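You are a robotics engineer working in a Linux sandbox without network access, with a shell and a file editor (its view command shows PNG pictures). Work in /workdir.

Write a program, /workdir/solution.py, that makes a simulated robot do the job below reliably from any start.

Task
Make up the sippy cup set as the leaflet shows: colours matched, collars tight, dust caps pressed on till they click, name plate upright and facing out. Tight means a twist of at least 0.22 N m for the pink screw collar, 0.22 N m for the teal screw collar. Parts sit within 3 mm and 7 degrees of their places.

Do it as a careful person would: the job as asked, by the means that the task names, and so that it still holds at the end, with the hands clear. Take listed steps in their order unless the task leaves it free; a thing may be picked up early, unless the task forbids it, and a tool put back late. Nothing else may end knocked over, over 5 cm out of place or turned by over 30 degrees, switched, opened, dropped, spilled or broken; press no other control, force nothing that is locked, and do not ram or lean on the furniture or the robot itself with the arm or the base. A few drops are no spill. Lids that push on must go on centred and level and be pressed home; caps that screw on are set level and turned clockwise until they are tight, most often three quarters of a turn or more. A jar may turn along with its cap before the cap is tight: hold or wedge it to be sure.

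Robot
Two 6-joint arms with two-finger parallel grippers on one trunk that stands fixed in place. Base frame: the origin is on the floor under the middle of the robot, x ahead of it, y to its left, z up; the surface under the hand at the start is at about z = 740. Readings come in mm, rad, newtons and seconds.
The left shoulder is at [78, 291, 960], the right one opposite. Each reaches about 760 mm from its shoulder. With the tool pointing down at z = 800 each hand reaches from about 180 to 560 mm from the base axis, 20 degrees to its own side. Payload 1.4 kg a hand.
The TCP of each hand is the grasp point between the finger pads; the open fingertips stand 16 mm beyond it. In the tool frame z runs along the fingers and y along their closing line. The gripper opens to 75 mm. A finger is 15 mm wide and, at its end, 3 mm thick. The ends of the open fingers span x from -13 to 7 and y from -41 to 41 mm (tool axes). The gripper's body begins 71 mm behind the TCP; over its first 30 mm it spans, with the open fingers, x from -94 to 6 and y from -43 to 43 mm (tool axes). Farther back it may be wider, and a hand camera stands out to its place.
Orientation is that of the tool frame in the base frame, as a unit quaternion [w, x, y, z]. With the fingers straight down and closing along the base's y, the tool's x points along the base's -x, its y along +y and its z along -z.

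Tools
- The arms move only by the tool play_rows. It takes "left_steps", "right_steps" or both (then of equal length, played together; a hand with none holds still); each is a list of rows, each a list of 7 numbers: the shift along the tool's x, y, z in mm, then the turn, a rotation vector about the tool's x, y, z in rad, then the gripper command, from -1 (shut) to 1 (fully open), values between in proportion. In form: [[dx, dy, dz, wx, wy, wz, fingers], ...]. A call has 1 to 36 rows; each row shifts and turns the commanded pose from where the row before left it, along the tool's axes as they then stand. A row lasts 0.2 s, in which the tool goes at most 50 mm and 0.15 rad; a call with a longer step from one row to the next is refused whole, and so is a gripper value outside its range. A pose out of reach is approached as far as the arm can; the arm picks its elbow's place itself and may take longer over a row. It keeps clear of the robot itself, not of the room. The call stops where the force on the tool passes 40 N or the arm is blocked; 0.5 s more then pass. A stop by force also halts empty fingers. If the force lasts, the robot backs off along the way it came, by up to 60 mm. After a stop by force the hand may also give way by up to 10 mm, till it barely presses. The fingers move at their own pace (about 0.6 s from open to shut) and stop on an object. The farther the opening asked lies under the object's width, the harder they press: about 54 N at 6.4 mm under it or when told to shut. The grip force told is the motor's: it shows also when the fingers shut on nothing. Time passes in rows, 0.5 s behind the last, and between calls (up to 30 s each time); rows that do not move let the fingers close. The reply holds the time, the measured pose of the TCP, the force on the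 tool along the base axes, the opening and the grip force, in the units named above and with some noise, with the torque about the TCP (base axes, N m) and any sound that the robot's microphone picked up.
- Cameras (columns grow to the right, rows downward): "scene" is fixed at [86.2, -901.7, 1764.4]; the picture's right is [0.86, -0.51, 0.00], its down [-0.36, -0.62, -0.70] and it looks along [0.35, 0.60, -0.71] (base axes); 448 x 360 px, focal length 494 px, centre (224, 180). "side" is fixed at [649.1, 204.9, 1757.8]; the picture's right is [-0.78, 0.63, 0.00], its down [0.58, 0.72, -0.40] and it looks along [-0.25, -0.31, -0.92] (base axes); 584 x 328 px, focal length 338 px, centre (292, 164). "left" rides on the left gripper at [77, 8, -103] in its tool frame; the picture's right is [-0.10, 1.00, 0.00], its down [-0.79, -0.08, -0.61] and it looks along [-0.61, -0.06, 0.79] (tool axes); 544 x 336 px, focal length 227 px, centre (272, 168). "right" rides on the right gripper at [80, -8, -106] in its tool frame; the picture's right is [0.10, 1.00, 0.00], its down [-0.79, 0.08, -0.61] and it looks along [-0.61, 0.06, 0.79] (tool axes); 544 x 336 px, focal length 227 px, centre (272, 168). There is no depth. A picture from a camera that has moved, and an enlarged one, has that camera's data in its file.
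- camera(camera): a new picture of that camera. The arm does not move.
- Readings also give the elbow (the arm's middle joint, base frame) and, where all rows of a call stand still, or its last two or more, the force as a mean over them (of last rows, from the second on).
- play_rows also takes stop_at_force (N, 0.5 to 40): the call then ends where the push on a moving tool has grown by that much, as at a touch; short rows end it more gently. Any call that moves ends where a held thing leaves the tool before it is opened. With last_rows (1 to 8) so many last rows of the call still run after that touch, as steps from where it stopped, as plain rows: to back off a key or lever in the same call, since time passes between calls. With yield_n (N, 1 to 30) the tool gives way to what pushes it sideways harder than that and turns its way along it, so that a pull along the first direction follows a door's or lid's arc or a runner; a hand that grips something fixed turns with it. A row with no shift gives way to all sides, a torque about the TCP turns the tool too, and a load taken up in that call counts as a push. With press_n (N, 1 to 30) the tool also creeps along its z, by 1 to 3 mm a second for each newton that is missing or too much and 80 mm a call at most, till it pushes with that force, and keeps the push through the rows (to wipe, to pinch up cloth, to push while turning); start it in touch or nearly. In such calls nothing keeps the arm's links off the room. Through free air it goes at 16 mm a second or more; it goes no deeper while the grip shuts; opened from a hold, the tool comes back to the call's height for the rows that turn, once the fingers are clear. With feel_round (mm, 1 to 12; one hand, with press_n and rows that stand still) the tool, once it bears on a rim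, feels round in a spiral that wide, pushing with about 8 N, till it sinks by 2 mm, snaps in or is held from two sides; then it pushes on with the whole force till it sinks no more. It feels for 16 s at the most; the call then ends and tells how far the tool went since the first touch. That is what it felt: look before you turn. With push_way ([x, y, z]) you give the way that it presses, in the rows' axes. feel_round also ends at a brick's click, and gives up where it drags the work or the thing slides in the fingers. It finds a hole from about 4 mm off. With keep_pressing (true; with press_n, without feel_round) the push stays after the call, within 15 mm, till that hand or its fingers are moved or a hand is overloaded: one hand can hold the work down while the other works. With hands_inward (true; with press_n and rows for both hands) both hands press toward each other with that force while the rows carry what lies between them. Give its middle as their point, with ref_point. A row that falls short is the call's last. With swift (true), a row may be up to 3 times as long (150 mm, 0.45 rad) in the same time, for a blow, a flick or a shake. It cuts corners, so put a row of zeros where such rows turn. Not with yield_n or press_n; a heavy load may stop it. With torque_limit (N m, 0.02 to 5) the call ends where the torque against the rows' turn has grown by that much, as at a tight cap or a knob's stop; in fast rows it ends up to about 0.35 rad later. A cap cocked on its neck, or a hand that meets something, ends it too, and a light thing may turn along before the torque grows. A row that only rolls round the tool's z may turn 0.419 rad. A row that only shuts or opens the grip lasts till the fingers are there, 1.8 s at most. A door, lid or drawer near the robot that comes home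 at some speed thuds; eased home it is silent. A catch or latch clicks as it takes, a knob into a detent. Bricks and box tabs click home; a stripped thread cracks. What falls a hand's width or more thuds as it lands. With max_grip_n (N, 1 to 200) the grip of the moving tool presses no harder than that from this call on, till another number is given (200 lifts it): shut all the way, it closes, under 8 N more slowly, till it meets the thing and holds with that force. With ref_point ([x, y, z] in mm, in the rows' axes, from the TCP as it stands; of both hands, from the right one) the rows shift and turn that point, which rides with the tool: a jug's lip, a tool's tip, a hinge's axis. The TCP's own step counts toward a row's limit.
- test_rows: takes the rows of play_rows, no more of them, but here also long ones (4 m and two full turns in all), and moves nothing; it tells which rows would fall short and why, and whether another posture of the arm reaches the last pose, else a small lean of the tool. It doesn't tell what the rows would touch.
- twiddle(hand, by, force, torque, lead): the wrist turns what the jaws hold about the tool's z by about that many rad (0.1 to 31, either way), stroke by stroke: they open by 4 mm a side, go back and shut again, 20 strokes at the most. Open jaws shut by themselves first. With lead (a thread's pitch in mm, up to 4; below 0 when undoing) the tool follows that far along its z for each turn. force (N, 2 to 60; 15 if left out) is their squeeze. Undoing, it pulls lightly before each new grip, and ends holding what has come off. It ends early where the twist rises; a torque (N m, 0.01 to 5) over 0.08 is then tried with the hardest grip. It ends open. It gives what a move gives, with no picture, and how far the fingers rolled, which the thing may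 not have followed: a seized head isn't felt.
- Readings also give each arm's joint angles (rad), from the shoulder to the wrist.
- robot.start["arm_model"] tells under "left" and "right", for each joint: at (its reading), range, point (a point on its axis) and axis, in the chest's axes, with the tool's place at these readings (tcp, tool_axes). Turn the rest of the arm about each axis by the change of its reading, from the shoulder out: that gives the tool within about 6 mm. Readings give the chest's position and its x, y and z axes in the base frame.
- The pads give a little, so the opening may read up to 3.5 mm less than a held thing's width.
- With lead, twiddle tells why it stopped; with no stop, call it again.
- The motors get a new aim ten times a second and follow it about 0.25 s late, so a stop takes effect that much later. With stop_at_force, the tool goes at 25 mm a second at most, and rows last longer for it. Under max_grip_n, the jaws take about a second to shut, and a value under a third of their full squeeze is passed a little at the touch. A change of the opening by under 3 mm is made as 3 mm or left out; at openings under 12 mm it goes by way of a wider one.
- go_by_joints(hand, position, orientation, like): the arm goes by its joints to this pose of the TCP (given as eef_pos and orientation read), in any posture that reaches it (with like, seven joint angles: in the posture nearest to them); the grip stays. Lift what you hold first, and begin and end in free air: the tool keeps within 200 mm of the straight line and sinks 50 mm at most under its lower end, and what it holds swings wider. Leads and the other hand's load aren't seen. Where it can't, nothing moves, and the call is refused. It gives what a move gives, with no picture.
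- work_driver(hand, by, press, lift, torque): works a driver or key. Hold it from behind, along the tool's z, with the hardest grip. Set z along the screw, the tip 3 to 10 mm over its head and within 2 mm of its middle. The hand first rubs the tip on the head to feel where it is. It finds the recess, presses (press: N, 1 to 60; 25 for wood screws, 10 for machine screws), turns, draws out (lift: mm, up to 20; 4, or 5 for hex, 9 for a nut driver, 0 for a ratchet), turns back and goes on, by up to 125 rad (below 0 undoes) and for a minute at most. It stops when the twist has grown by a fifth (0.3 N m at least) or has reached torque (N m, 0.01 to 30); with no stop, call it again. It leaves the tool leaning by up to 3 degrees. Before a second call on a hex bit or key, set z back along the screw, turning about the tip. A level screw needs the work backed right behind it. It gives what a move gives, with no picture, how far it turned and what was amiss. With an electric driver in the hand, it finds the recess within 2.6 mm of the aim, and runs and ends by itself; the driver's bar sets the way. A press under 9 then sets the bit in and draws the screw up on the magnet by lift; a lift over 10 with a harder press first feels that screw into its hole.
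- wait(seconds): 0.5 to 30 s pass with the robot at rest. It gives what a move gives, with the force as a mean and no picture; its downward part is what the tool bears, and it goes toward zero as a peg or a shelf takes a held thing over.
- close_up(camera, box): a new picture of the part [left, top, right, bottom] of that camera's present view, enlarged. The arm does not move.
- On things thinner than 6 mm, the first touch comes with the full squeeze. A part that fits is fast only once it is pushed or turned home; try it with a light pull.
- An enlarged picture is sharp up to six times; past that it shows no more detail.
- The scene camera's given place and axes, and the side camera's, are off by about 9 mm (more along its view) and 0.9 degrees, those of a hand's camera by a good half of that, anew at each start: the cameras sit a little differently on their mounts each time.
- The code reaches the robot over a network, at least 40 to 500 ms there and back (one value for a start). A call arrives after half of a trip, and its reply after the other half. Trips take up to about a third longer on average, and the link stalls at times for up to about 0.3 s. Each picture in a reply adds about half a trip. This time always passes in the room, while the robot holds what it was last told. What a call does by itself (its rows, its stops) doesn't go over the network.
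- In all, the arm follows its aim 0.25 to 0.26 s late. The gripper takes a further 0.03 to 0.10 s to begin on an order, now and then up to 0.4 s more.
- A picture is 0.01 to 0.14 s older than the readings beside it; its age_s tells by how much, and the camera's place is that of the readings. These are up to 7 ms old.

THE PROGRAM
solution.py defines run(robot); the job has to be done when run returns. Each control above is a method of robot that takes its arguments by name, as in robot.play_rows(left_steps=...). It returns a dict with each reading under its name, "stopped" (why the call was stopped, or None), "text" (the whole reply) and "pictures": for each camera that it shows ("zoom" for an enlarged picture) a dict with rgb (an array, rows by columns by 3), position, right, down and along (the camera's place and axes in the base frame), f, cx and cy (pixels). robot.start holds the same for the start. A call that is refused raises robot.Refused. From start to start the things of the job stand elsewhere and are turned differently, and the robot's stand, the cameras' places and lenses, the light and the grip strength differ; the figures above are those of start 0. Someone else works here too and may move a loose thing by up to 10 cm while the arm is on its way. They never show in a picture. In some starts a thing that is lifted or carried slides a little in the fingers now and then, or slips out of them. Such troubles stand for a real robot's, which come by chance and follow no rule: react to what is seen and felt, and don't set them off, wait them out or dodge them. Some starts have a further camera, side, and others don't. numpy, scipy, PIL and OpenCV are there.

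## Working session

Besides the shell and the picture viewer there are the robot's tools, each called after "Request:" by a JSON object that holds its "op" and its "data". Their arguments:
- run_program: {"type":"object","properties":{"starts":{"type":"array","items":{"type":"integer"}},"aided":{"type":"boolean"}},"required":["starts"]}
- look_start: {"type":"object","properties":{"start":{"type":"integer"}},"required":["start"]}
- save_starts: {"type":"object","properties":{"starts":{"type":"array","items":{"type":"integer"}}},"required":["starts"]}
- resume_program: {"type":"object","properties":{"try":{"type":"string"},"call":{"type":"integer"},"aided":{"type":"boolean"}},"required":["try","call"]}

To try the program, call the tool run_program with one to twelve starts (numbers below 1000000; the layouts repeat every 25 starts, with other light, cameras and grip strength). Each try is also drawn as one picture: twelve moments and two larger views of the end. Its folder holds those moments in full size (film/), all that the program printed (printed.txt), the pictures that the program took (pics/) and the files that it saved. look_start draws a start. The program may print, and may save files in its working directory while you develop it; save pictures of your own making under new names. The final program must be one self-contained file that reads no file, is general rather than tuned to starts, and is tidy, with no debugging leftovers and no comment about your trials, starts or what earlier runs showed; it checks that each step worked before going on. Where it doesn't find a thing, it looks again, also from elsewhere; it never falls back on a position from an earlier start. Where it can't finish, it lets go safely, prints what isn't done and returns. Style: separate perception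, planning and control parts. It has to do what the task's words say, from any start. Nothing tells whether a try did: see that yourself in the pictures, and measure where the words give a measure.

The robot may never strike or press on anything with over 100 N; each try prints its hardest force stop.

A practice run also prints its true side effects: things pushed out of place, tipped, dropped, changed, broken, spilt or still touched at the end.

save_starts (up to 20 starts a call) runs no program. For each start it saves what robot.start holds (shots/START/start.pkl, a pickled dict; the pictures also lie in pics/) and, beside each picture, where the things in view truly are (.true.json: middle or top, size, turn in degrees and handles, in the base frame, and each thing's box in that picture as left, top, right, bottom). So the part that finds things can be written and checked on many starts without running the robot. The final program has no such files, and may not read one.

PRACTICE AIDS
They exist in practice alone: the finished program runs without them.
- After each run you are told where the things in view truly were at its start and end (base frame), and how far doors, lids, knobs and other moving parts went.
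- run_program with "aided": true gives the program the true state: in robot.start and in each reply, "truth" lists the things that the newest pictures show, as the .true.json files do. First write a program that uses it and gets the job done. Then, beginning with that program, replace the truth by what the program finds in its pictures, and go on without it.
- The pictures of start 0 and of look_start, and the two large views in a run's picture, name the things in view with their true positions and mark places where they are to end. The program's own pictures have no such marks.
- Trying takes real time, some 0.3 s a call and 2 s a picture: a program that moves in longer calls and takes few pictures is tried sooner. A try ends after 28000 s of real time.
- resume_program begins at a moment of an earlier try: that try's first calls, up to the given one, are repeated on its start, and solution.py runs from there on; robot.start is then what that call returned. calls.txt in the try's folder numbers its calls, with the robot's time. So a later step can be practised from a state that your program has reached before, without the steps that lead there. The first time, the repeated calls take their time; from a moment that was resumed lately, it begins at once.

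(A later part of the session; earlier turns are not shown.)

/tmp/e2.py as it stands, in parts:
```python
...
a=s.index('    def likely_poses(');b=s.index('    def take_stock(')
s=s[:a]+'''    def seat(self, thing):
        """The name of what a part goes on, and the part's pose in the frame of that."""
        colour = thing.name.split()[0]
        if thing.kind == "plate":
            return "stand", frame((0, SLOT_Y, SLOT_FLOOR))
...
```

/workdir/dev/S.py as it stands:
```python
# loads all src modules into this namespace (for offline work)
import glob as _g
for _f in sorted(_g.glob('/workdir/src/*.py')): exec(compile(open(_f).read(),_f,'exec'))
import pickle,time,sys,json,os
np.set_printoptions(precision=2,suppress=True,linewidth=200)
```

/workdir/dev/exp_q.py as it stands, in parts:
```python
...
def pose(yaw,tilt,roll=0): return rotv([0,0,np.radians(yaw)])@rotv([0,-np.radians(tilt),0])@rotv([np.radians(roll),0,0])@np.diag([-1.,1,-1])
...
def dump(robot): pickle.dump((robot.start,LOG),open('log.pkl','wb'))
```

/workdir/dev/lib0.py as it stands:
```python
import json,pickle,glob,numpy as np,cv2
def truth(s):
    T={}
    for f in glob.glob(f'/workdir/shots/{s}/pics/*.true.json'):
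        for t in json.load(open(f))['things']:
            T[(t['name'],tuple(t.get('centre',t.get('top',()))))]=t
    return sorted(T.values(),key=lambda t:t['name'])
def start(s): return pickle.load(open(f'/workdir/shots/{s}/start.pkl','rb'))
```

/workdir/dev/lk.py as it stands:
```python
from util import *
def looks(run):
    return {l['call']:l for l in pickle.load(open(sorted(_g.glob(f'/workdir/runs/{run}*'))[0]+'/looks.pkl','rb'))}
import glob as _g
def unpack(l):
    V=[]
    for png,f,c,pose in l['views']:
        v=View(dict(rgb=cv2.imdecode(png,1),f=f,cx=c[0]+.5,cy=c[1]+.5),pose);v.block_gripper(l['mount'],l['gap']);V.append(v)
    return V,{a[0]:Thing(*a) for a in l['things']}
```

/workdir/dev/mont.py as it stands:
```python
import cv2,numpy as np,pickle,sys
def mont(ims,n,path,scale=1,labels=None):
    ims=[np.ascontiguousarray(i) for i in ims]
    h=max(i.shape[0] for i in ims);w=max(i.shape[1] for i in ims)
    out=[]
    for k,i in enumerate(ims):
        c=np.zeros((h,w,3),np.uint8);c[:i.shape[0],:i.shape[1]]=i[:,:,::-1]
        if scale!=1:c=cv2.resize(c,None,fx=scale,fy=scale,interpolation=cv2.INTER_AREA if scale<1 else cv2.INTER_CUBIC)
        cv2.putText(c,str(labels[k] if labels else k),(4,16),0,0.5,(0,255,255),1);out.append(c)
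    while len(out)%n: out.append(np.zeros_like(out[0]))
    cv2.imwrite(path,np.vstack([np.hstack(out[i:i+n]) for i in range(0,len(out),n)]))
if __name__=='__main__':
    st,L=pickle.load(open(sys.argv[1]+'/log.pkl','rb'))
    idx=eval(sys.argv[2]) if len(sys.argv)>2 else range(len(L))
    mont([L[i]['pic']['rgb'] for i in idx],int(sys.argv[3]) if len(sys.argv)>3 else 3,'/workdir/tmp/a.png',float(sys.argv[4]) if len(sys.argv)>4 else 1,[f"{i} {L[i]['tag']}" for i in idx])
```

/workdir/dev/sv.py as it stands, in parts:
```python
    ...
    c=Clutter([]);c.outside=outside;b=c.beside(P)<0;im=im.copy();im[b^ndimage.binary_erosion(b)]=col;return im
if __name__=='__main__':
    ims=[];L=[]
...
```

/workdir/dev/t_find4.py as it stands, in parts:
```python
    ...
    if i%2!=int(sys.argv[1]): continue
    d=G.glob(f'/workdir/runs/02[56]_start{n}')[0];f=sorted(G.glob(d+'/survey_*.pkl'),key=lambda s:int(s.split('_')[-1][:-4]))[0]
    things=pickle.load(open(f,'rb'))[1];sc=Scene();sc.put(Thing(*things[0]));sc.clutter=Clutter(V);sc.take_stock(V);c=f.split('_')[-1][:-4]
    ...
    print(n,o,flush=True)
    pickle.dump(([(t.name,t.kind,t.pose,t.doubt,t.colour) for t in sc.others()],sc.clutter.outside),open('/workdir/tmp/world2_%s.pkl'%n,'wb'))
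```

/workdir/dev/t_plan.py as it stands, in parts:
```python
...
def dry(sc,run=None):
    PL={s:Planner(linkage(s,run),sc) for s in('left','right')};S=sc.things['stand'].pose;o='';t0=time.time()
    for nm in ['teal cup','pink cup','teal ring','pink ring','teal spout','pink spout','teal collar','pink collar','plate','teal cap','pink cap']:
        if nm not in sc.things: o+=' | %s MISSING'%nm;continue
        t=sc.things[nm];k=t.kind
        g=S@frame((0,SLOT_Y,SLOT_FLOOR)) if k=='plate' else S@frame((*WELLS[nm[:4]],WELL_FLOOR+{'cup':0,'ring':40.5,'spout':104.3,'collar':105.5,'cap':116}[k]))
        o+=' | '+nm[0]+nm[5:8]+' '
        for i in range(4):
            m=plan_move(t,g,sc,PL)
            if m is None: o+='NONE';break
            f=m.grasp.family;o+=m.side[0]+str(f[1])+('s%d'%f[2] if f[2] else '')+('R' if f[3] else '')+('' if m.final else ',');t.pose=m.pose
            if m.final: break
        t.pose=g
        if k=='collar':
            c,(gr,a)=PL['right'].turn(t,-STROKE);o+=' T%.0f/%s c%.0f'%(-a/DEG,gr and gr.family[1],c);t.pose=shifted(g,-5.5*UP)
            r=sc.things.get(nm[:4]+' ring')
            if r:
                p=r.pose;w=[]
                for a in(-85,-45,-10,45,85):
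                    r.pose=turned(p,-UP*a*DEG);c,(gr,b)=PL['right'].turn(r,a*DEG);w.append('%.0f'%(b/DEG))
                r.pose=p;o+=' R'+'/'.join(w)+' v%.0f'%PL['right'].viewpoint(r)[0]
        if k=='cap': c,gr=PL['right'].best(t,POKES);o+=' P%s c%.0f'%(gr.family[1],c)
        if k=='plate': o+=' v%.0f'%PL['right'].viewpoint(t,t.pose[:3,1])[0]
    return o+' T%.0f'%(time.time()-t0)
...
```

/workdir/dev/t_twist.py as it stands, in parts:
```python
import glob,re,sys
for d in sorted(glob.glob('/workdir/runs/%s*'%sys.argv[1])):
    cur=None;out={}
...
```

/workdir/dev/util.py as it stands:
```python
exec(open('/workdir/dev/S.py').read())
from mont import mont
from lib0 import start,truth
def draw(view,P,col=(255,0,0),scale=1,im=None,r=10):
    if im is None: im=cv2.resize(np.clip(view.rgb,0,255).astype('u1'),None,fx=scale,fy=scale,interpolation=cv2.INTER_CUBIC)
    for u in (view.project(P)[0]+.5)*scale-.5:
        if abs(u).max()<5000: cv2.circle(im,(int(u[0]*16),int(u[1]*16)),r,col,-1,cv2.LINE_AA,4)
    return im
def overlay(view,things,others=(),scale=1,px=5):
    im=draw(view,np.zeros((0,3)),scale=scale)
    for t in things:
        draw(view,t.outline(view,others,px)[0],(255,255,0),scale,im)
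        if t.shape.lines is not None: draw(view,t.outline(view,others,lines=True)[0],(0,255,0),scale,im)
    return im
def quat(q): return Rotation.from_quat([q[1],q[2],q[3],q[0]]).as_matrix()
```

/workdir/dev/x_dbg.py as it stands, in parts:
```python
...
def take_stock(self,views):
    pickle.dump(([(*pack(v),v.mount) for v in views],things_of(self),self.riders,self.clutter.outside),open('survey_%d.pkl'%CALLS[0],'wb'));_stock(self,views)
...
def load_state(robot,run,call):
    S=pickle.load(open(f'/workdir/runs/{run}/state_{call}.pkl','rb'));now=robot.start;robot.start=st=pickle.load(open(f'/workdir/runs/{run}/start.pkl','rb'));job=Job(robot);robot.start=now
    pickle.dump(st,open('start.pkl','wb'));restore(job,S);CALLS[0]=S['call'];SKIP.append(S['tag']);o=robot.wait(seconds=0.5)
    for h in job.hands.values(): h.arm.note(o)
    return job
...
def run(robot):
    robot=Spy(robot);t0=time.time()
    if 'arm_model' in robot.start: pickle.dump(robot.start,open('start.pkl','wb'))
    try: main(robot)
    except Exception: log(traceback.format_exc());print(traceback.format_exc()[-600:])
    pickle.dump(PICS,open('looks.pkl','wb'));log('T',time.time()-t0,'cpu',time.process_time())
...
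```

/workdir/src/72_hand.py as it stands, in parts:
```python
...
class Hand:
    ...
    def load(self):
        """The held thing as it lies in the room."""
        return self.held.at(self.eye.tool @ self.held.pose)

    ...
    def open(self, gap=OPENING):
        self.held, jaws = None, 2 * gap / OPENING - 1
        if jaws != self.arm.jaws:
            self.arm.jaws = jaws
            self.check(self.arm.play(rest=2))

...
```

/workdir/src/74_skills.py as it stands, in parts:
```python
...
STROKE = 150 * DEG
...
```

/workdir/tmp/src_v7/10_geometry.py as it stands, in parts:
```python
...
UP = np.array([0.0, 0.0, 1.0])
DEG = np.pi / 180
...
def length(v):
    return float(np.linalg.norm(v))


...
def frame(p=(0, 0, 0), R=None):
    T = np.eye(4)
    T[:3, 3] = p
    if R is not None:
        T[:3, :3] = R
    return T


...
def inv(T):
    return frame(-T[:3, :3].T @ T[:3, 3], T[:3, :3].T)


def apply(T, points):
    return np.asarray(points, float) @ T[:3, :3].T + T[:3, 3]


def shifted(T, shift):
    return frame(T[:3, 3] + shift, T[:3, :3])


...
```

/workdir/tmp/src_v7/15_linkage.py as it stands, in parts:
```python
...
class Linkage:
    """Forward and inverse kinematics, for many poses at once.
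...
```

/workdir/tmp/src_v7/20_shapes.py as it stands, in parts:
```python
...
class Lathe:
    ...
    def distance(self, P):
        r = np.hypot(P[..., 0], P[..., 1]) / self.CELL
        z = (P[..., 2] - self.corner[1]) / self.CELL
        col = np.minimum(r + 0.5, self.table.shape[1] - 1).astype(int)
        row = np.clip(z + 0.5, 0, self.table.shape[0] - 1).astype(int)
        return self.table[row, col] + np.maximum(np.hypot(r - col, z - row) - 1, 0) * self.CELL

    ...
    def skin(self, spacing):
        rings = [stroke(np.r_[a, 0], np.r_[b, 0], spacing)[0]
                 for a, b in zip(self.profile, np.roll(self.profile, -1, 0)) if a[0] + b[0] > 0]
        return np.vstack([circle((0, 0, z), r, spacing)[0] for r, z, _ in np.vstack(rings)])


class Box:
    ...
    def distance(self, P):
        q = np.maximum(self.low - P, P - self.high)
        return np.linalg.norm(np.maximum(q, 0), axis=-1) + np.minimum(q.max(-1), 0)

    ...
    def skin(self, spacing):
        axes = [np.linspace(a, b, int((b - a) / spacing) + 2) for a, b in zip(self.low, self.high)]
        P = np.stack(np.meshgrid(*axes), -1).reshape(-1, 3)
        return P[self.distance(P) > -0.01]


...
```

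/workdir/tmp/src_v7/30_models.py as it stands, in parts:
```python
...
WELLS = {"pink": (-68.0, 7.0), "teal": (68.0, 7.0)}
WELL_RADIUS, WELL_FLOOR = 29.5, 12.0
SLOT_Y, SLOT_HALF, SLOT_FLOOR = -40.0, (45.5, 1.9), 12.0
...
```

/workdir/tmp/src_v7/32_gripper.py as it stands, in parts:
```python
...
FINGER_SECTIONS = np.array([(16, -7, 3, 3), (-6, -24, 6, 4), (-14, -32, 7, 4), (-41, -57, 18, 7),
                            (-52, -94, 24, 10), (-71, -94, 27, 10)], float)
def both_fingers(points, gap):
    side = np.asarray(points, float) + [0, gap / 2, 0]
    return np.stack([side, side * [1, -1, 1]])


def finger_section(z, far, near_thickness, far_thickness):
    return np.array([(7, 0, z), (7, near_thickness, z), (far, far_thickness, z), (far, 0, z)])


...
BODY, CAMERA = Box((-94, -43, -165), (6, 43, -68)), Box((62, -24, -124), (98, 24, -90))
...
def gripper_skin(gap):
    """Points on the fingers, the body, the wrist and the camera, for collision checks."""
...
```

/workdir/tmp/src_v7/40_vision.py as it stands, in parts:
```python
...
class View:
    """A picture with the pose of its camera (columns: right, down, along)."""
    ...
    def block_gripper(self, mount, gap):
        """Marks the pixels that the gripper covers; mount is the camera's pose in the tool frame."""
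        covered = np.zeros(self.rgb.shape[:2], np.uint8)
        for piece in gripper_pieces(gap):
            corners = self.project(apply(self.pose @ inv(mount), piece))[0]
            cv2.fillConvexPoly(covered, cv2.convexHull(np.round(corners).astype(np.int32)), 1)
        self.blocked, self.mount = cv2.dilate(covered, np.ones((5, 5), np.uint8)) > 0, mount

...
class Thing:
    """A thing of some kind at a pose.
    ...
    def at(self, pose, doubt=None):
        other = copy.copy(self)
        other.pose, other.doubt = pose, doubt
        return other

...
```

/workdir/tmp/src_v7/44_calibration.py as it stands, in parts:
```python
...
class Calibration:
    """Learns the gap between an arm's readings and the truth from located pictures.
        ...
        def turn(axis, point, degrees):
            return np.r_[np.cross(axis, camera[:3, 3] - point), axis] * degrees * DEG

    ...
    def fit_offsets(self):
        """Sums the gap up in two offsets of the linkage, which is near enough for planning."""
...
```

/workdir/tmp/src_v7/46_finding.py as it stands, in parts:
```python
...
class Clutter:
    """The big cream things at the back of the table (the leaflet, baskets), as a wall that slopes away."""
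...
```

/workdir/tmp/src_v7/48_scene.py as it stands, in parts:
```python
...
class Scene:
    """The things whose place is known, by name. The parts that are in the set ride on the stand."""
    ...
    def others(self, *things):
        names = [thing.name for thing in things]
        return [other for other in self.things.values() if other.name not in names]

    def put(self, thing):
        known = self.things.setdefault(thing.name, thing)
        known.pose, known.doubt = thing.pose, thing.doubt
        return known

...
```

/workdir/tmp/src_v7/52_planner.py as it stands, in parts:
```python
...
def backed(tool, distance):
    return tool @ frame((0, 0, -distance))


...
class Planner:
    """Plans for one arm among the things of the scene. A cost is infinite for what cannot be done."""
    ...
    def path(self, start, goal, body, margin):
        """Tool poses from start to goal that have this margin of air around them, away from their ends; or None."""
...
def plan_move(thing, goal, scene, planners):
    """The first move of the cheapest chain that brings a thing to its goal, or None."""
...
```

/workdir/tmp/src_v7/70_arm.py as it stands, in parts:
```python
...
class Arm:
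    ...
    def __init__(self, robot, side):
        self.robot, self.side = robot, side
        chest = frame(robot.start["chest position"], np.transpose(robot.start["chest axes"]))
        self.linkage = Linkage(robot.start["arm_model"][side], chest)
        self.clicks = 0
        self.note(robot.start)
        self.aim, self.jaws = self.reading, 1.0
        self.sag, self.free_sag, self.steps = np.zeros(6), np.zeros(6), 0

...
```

```bash
cd /workdir; grep -E '^\[(26|91|171|208|244|277)\] +(find (plate|block 2|teal cup)|play_rows)' runs/027_start159/log.txt | sed 's/  */ /g' | cut -c1-150; cat > /tmp/t.py <<'EOF'
from lk import *
L=looks('027_start159');ims=[]
for c,adv in((90,76),(170,76),(207,14),(243,14),(275,76),(311,14)):
    l=L[c];V,T=unpack(l);tool=V[1].pose@inv(l['mount']);at=backed(tool,-adv);S=gripper_skin(75);P=apply(at,S);o=[]
    for t in T.values():
        d=t.distance(P)
        if d.min()<25: o.append('%s %.0f %s'%(t.name,d.min(),S[d.argmin()].round()))
    print(c,at[:3,3].round(),'z',at[:3,2].round(2),'x',at[:3,0].round(2),'|'.join(o))
    if c in(90,243): ims.append(overlay(V[1],list(T.values()),list(T.values()),1.5))
mont(ims,2,'/workdir/tmp/a.png',1,[90,243])
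EOF
dev/py /tmp/t.py; ls runs/027_start159/film
```

```text
[26] find block 2 None None was None
[26] find teal cup None None was None
[26] find plate [ 425. -335.1 749. ] 1 was None
[26] find block 2 [432.4 88.6 749. ] 0 was None
[26] find teal cup [630.9 23.9 769.8] 91 was None
[91] play_rows r 7 [ 424.2 -239.6 797.1] F [-0.8 -6.6 18.7] M [-2.15, -0.96, -0.65] gap 74.4 0.1 
[171] play_rows r 7 [ 421.5 -244.3 799.2] F [ 2.3 -6.9 15.8] M [-1.76, -0.83, -0.43] gap 74.4 0.0 
[208] play_rows r 3 [ 414.7 -230.9 789.3] F [-1.2 -1.1 12.7] M [-1.08, 0.72, 0.1] gap 74.4 0.1 
[244] play_rows r 3 [ 423.3 -235.7 785.5] F [-1.9 -2.1 7.9] M [-1.14, 0.17, -0.16] gap 74.7 0.2 
[277] play_rows r 2 [ 413.4 -240.3 799.1] F [ 2.2 -4.8 10.1] M [-1.2, 0.65, 0.22] gap 74.4 0.0 
90 [ 438. -239.  790.] z [-0.21  0.54 -0.81] x [0.04 0.84 0.55] board 16 [-7. 40. 16.]|stand 1 [-94.  48. -55.]|teal cap 25 [-70. -46. -45.]|plate 3 [-94. -22. -68.]|teal cup -0 [ -8. -38.   8.]
170 [ 430. -234.  792.] z [-0.25  0.55 -0.8 ] x [0.04 0.83 0.56] board 17 [-7. 40. 16.]|stand 6 [-81.  49. -55.]|teal cap 23 [-70. -46. -45.]|plate 4 [-94. -22. -68.]|teal cup 6 [ 7. 38. 16.]
207 [ 428. -226.  780.] z [ 0.17  0.43 -0.89] x [-0.15  0.9   0.4 ] board 5 [ -7. -40.  16.]|stand 21 [-7. 40. 16.]|teal cap 6 [-81. -49. -55.]|plate 9 [-94.   0. -68.]|teal cup 6 [-12. -38.  -3.]
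243 [ 428. -231.  779.] z [ 0.07  0.73 -0.68] x [-0.12 -0.67 -0.74] board 4 [ 98. -24. -90.]|stand 23 [-10. -41.  12.]|teal cap 14 [ 86.  24. -90.]|plate 1 [ 62.  -8. -90.]|teal cup 5 [-10.  38.  12.]
275 [ 424. -234.  790.] z [ 0.13  0.55 -0.83] x [-0.21  0.83  0.51] board 15 [ -7. -40.  16.]|teal cap 8 [-70. -46. -45.]|plate 9 [-94.   0. -68.]|teal cup 5 [ 7. 38. 16.]
311 [ 427. -230.  781.] z [ 0.3   0.73 -0.61] x [ 0.14 -0.67 -0.73] board 4 [ 98.  -8. -90.]|stand 22 [  7. -40.  16.]|teal cap 10 [ 74.  24. -90.]|plate 3 [ 98.  -8. -90.]|teal cup 6 [-7. 38. 16.]
00_0s.png
01_39s.png
02_126s.png
03_192s.png
04_310s.png
05_475s.png
06_744s.png
07_1025s.png
08_1268s.png
09_1482s.png
10_1830s.png
11_2072s.png
```

```bash
cd /workdir; cat > dev/t_plan2.py <<'EOF'
from util import *
import glob as G
def world(d):
    F=sorted(G.glob(d+'/state_*.pkl'),key=lambda s:int(s.split('_')[-1][:-4]));n=d.split('start')[-1]
    cache='/workdir/tmp/world2_%s.pkl'%n
    if not os.path.exists(cache):
        f=sorted(G.glob(d+'/survey_*.pkl'),key=lambda s:int(s.split('_')[-1][:-4]))[0];VV,things,_,_=pickle.load(open(f,'rb'));V=[]
        for png,f,c,pose,mount in VV:
            v=View(dict(rgb=cv2.imdecode(png,1),f=f,cx=c[0]+.5,cy=c[1]+.5),pose);v.block_gripper(mount,75);V.append(v)
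        sc=Scene();sc.put(Thing(*things[0]));sc.clutter=Clutter(V);sc.take_stock(V)
        pickle.dump(([(t.name,t.kind,t.pose,t.doubt,t.colour) for t in sc.others()],sc.clutter.outside),open(cache,'wb'))
    things,out=pickle.load(open(cache,'rb'));sc=Scene();sc.things={a[0]:Thing(*a) for a in things};sc.clutter.outside=out
    s0=pickle.load(open(d+'/start.pkl','rb'));S=pickle.load(open(F[-1],'rb'));PL={}
    for s,h in S['hands'].items():
        c=Calibration(Linkage(s0['arm_model'][s],frame(s0['chest position'],np.array(s0['chest axes']).T)),h['told']);c.mount=h['mount'];c.sights=h['sights'];c.fit_offsets();PL[s]=Planner(c.true_linkage,sc)
    return n,sc,PL
@functools.cache
def dense(gap):
    f=[]
    for z in np.arange(16,-69,-3.):
        c=finger_section(*[np.interp(-z,-FINGER_SECTIONS[:,0],col) for col in FINGER_SECTIONS.T])
        for a,b in zip(c,np.roll(c,1,0)): f+=list(np.linspace(a,b,int(length(b-a)/3)+2))
    return np.vstack([*both_fingers(f,gap),BODY.skin(4),CAMERA.skin(4)])
def gap(t,pose,g,sc):
    P=apply(pose@g.tool,dense(g.opening));r=[(o.distance(P).min(),o.name) for o in sc.others(t) if o.kind!='board']+[(sc.clutter.distance(P).min()+8,'clutter')]
    return min(r)
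def dry(sc,PL):
    S=sc.things['stand'].pose;o='';t0=time.time();moves=0
    for nm in ['teal cup','pink cup','teal ring','pink ring','teal spout','pink spout','teal collar','pink collar','plate','teal cap','pink cap']:
        if nm not in sc.things: o+=' | %s MISSING'%nm;continue
        t=sc.things[nm];k=t.kind
        g=S@frame((0,SLOT_Y,SLOT_FLOOR)) if k=='plate' else S@frame((*WELLS[nm[:4]],WELL_FLOOR+{'cup':0,'ring':40.5,'spout':104.3,'collar':105.5,'cap':116}[k]))
        for i in range(4):
            m=plan_move(t,g,sc,PL);moves+=1
            if m is None: o+=' | %s NONE'%nm;break
            d,who=gap(t,t.pose,m.grasp,sc);f=m.grasp.family
            if d<7: o+=' | %s %s%d~%s %.0f'%(nm[0]+nm[5:8],m.side[0],f[1],who,d)
            t.pose=m.pose
            if m.final: break
        t.pose=g
        if k=='collar':
            c,(gr,a)=PL['right'].turn(t,-STROKE);t.pose=shifted(g,-5.5*UP)
            if -a<90*DEG or c>6: o+=' | T%.0f c%.0f'%(-a/DEG,c)
    return 'm%d'%moves+o+' T%.0f'%(time.time()-t0)
if __name__=='__main__':
    D=[d for r in sys.argv[2].split(',') for d in sorted(G.glob('/workdir/runs/%s*'%r))]
    for d in D[int(sys.argv[1])::2]:
        n,sc,PL=world(d);print(n,dry(sc,PL),flush=True)
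EOF
(timeout 570 dev/py t_plan2.py 0 027 > tmp/p0.txt & timeout 570 dev/py t_plan2.py 1 027 > tmp/p1.txt; wait); cat tmp/p0.txt tmp/p1.txt | sort -n | cut -c1-250
```

```text
150 m13 | prin r28~block 1 7 T35
152 m14 T31
153 m12 T34
154 m14 T27
155 m13 | T103 c6 T66
156 m12 T24
157 m14 T32
158 m12 T16
159 m14 | tcup r56~plate -1 T48
160 m13 T30
161 m13 T27
164 m13 | tcup l97~pink cap 5 | tcup r-42~block 2 3 T51
```

```bash
cd /workdir; ls; wc -l src/*.py; diff -r src tmp/src_v7 && echo same
```

```text
dev
pics
runs
shots
solution.py
src
start0
tmp
    13 src/00_head.py
   105 src/10_geometry.py
    83 src/15_linkage.py
   170 src/20_shapes.py
    61 src/30_models.py
    62 src/32_gripper.py
   384 src/40_vision.py
   160 src/44_calibration.py
   181 src/46_finding.py
    98 src/47_tracking.py
   144 src/48_scene.py
    98 src/49_eye.py
    78 src/50_grasps.py
   225 src/52_planner.py
    80 src/70_arm.py
   235 src/72_hand.py
    79 src/74_skills.py
   242 src/80_job.py
     7 src/90_run.py
  2505 total
same
```

```bash
cd /workdir; cat src/52_planner.py
```

```text
# ======================================================================
# Planning: where a hand can go, and how a part gets to its place.
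# ======================================================================

def backed(tool, distance):
    return tool @ frame((0, 0, -distance))


def carried(poses, points):
    """Points of a frame at each of many poses."""
    return points @ poses[:, :3, :3].transpose(0, 2, 1) + poses[:, None, :3, 3]


class Planner:
    """Plans for one arm among the things of the scene. A cost is infinite for what cannot be done."""

    def __init__(self, linkage, scene):
        self.linkage, self.scene = linkage, scene
        self.corners, self.failures = np.vstack([BODY.skin(200), CAMERA.skin(200)]), []

    def strain(self, tools, slack=0.0):
        """The cost of reaching each of these poses; it is higher near those at which something has failed."""
        q = self.linkage.inverse(tools)
        room = self.linkage.room(q)
        cost = 2.5 * ramp(room, 0.45, 0.07) ** 2 + 0.15 * q[:, 5] ** 2 + 0.5 * q[:, 4] ** 2
        for failure in self.failures:
            apart = np.linalg.norm(carried(tools, self.corners) - apply(failure, self.corners), axis=-1).max(1)
            cost += 5 * ramp(apart, 130, 30)
        return np.where((room > 0.08 - 0.07 * slack) & (self.trunk_gaps(tools) > 18 - 10 * slack), cost, np.inf)

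    def trunk_gaps(self, tools):
        """How far the hand stays from the robot's trunk, both in truth and as its motors read."""
        readings = self.linkage.base_offset @ tools @ self.linkage.tool_offset
        return np.min([TRUNK.distance(carried(poses, self.corners)).min(1) for poses in (tools, readings)], axis=0)

    def tightness(self, tools, gap, things, slack=0.0):
        """The cost of having the gripper at each of these poses among things."""
        P = carried(tools, gripper_skin(gap))
        low = clearance(P, [t for t in things if t.kind == "board"], enough=15).min(1)
        near = clearance(P, [t for t in things if t.kind != "board"], table=False, enough=15).min(1)
        back = self.scene.clutter.distance(P).min(1)
        cost = 3 * ramp(near, 14, 2) ** 2 + ramp(low, 4, 1) + 20 * ramp(back, 14, -16) ** 2
        return np.where((low > 1.0 - 2 * slack) & (near > 2.0 - 2.5 * slack), cost, np.inf)

    def murk(self, tools, thing):
        """The cost of other things standing between the hand's camera and a thing."""
        P = thing.middle + (carried(tools, CAMERA_AT[None]) - thing.middle) * np.linspace(0.2, 1, 12)[:, None]
        others = [t for t in self.scene.others(thing) if length((t.middle - thing.middle)[:2]) > 20]
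        gaps = np.minimum(clearance(P, others, table=False), self.scene.clutter.distance(P) + 10)
        return 3 * ramp(gaps.min(1), 12, -12)

    def costs(self, thing, grasps, lift, slack=0.0):
        """The cost of each grasp of a thing as it lies, with the approach and a lift."""
        tools, stand_off = thing.pose @ np.array([g.tool for g in grasps]), HANDLING[thing.kind].stand_off
        stops = tools, frame(UP * lift) @ tools, backed(tools, stand_off)
        costs = np.array([g.cost for g in grasps]) + np.max([self.strain(T, slack) for T in stops], axis=0)
        others, openings = self.scene.others(thing), np.array([g.opening for g in grasps])
        for opening, (share, weight) in itertools.product(set(openings), ((0, 1.0), (0.4, 0.3), (1, 0.3))):
            rows = np.flatnonzero(np.isfinite(costs) & (openings == opening))
            if len(rows):
                at = backed(tools[rows], share * stand_off)
                costs[rows] += weight * (self.tightness(at, opening, others, slack) + self.murk(at, thing))
                own = clearance(carried(at, gripper_skin(opening)), [thing], table=False, enough=5).min(1)
                costs[rows[own < 2.5 - 5 * slack]] = np.inf
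        return costs

    def best(self, thing, grasps, lift=0.0, slack=0.0):
        costs = self.costs(thing, grasps, lift, slack)
        return costs.min(), grasps[costs.argmin()]

    def options(self, thing):
        """For each family, the best grasp of a thing as it lies: {family: (cost, grasp)}."""
        grasps, best = GRASPS[thing.kind], {}
        costs = self.costs(thing, grasps, HANDLING[thing.kind].lift)
        for i in np.argsort(costs)[:np.isfinite(costs).sum()]:
            best.setdefault(grasps[i].family, (costs[i], grasps[i]))
        return best

    def turn(self, thing, angle):
        """How best to turn a thing about its own axis by up to an angle: the cost, the grasp and how far it gets."""
        grasps = np.array([g for g in GRASPS[thing.kind] if g.square])
        worst, choices = np.zeros(len(grasps)), [(np.inf, (None, 0.0))]
        for share in np.linspace(0, 1, int(abs(angle) / (10 * DEG)) + 2):
            rows = np.isfinite(worst)
            if rows.any():
                costs = self.costs(thing.at(thing.pose @ level_frame(0, 0, 0, share * angle)), grasps[rows], 0.0)
                worst[rows] = np.maximum(worst[rows], costs)
                choices += [(worst.min() + 12 * (1 - share), (grasps[worst.argmin()], share * angle))] * int(share > 0)
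        return min(choices, key=lambda choice: choice[0])

    def viewpoint(self, thing, axis=None):
        """A tool pose from which the hand's camera sees a thing well, if need be along an axis; with its cost."""
        ways = list(itertools.product(range(-120, 121, 15), range(-15, 46, 15), (70, 100, 130)))
        tools = np.array([pointing(thing.middle, yaw * DEG, tilt * DEG) @ frame((-25, 0, -distance))
                          for yaw, tilt, distance in ways])
        costs = self.strain(tools) + self.murk(tools, thing) + np.array(ways)[:, 2] / 60
        costs += 3 * self.tightness(frame(-10 * UP) @ tools, OPENING, self.scene.others())
        if axis is not None:
            costs += 5 * (1 - np.abs(unit(carried(tools, CAMERA_AT[None])[:, 0] - thing.middle) @ axis))
        return costs.min(), tools[costs.argmin()]

    def gaps(self, postures, body):
        """The least clearance of the hand's body and of the forearm in each posture."""
        tools = self.linkage.forward(postures)
        hand, things = carried(tools, body), self.scene.others()
        forearm = carried(self.linkage.links(postures)[2], np.linspace(*self.linkage.points[2:4], 4))
        gaps = np.minimum(clearance(hand, things).min(1), clearance(forearm, things, enough=100).min(1) - 55)
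        return np.min([gaps, self.scene.clutter.distance(hand).min(1), self.trunk_gaps(tools)], axis=0)

    def line(self, a, b):
        """Postures from a to b, some 12 mm apart."""
        ends = self.linkage.forward(np.array([a, b]))
        n = int(max(np.abs(b - a).max() / 0.05, length(difference(*ends)[:3]) / 12)) + 2
        return np.linspace(a, b, n)

    def path(self, start, goal, body, margin):
        """Tool poses from start to goal that have this margin of air around them, away from their ends; or None."""
        ends = self.linkage.inverse(np.array([start, goal]))
        tight = self.gaps(ends, body)

        def free(a, b):
            postures = self.line(a, b)
            places = self.linkage.forward(postures)[:, None, :3, 3]
            away = np.linalg.norm(places - [start[:3, 3], goal[:3, 3]], axis=-1)
            return np.all(self.gaps(postures, body) > np.minimum((tight - 1.5 + away * margin / 150).min(1), margin))

        def ways_out(tool, q):
            inward = unit((self.linkage.base - tool[:3, 3]) * [1, 1, 0])
            shifts = [UP * up + inward * back + np.cross(UP, inward) * side
                      for up in (10, 40, 80, 130, 190) for back in (-25, 0, 40, 90, 150) for side in (0, -60, 60)]
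            shifts += [-distance * tool[:3, 2] for distance in (30, 80)]
            postures = self.linkage.inverse(np.array([shifted(tool, s) for s in sorted(shifts, key=length)]))
            postures[:, 3] = np.minimum(postures[:, 3], self.linkage.high[3] - 0.12)
            return [q, *postures[self.linkage.room(postures) > 0.08]]

        outs, ins = ways_out(start, ends[0]), ways_out(goal, ends[1])
        leads_out = functools.cache(lambda i: i == 0 or free(ends[0], outs[i]))
        leads_in = functools.cache(lambda j: j == 0 or free(ins[j], ends[1]))
        for i, j in sorted(itertools.product(range(len(outs)), range(len(ins))), key=lambda p: p[0] ** 2 + p[1] ** 2):
            if leads_out(i) and leads_in(j) and free(outs[i], ins[j]):
                corners = [ends[0], *[outs[i]] * (i > 0), *[ins[j]] * (j > 0), ends[1]]
                lines = [self.line(a, b)[:0:-2][::-1] for a, b in zip(corners, corners[1:])]
                return self.linkage.forward(np.vstack(lines))
        return None


# At what tilt the kinds that may have fallen over can be laid down again.
LYING = {"cup": 90 * DEG, "ring": 62 * DEG}
MOVE_COST = 4.0
# One hand takes a thing with a grasp and sets it down at a pose, which is its goal or a way station.
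Move = collections.namedtuple("Move", "side grasp pose final")


def free_spots(thing, scene, most=7):
    """Places on the board, in reach of both arms, where a thing can stand with room around it."""
    board, others = scene.things["board"], [t for t in scene.others(thing) if t.kind != "board"]
    P = np.array(list(itertools.product(np.arange(-330, 331, 10.0), np.arange(-70, 71, 10.0), [20.0])))
    P = apply(board.pose, P)
    room = np.min([clearance(P + UP * z, others, False, 100) for z in (0, 30)], axis=0) - thing.shape.radius
    room = np.minimum(room, np.linalg.norm(P - apply(board.pose, HOLDER_AT), axis=1) - 55 - thing.shape.radius)
    merit = np.minimum(room, 35) - np.hypot(P[:, 0] - 400, P[:, 1]) / 8
    merit[room < (-20 if thing.kind in LYING else 6)] = -np.inf
    spots = []
    while len(spots) < most and np.isfinite(merit.max()):
        spots.append(P[merit.argmax()] - 20 * UP)
        merit[np.linalg.norm(P - P[merit.argmax()], axis=1) < 45] = -np.inf
    return spots


def resting(thing, spot, tilt, yaw):
    """The pose of a thing that lies over a spot with this tilt about its own x."""
    R = rot(UP * yaw) @ rot([tilt, 0, 0])
    return frame(np.r_[(spot - R @ thing.shape.middle)[:2], spot[2] - (thing.shape.skin @ R[2]).min()], R)


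def way_stations(thing, scene):
    """Poses in which a thing may be set down on its way."""
    spots, yaws = free_spots(thing, scene), np.radians(np.arange(0, 360, 20))
    if thing.kind == "ring":
        blocks = [t for t in scene.others(thing) if t.kind == "block"]
        poses = [level_frame(*(b.pose[:3, 3] + UP * RING_ON_BLOCK), yaw) for b in blocks for yaw in yaws[:9]]
    elif thing.kind == "plate":
        poses = holder_seats(scene)
    else:
        poses = [frame(spot) for spot in spots]
    if lean(thing.pose) > 40 * DEG and thing.kind in LYING:
        poses += [resting(thing, spot, LYING[thing.kind], yaw) for spot in spots[:3] for yaw in yaws]

    def in_the_way(other, pose):
        under = other.kind == "board" or other is support(pose, scene)
        return not under and other.distance(thing.at(pose).skin).min() < 8

    return [pose for pose in poses if not any(in_the_way(other, pose) for other in scene.others(thing))]


def support(pose, scene):
    """The block under a pose, or else the board."""
    blocks = [t for t in scene.others() if t.kind == "block" and length((t.pose - pose)[:2, 3]) < 5]
    return blocks[0] if blocks else scene.things["board"]


def plan_move(thing, goal, scene, planners):
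    """The first move of the cheapest chain that brings a thing to its goal, or None."""
    poses = [thing.pose, goal, *way_stations(thing, scene)]
    rises = [0.0, HANDLING[thing.kind].drop] + [0.0] * len(poses)
    options = functools.cache(lambda i, side: planners[side].options(thing.at(shifted(poses[i], UP * rises[i]))))

    def moves(i, j):
        return [(cost + options(j, side)[family][0] + MOVE_COST * (j > 1), Move(side, grasp, poses[j], j == 1))
                for side in planners for family, (cost, grasp) in options(i, side).items()
                if family in options(j, side)]

    reached, done = {0: (0.0, None)}, set()
    while waiting := reached.keys() - done:
        i = min(waiting, key=lambda k: reached[k][0])
        cost, first = reached[i]
        if i == 1:
            return first
        done.add(i)
        for j in sorted(set(range(len(poses))) - done):
            if cost + MOVE_COST * (j > 1) < reached.get(1, [np.inf])[0]:
                step, move = min(moves(i, j), key=lambda m: m[0], default=(np.inf, None))
                if cost + step < reached.get(j, [np.inf])[0]:
                    reached[j] = cost + step, first or move
    return None
```

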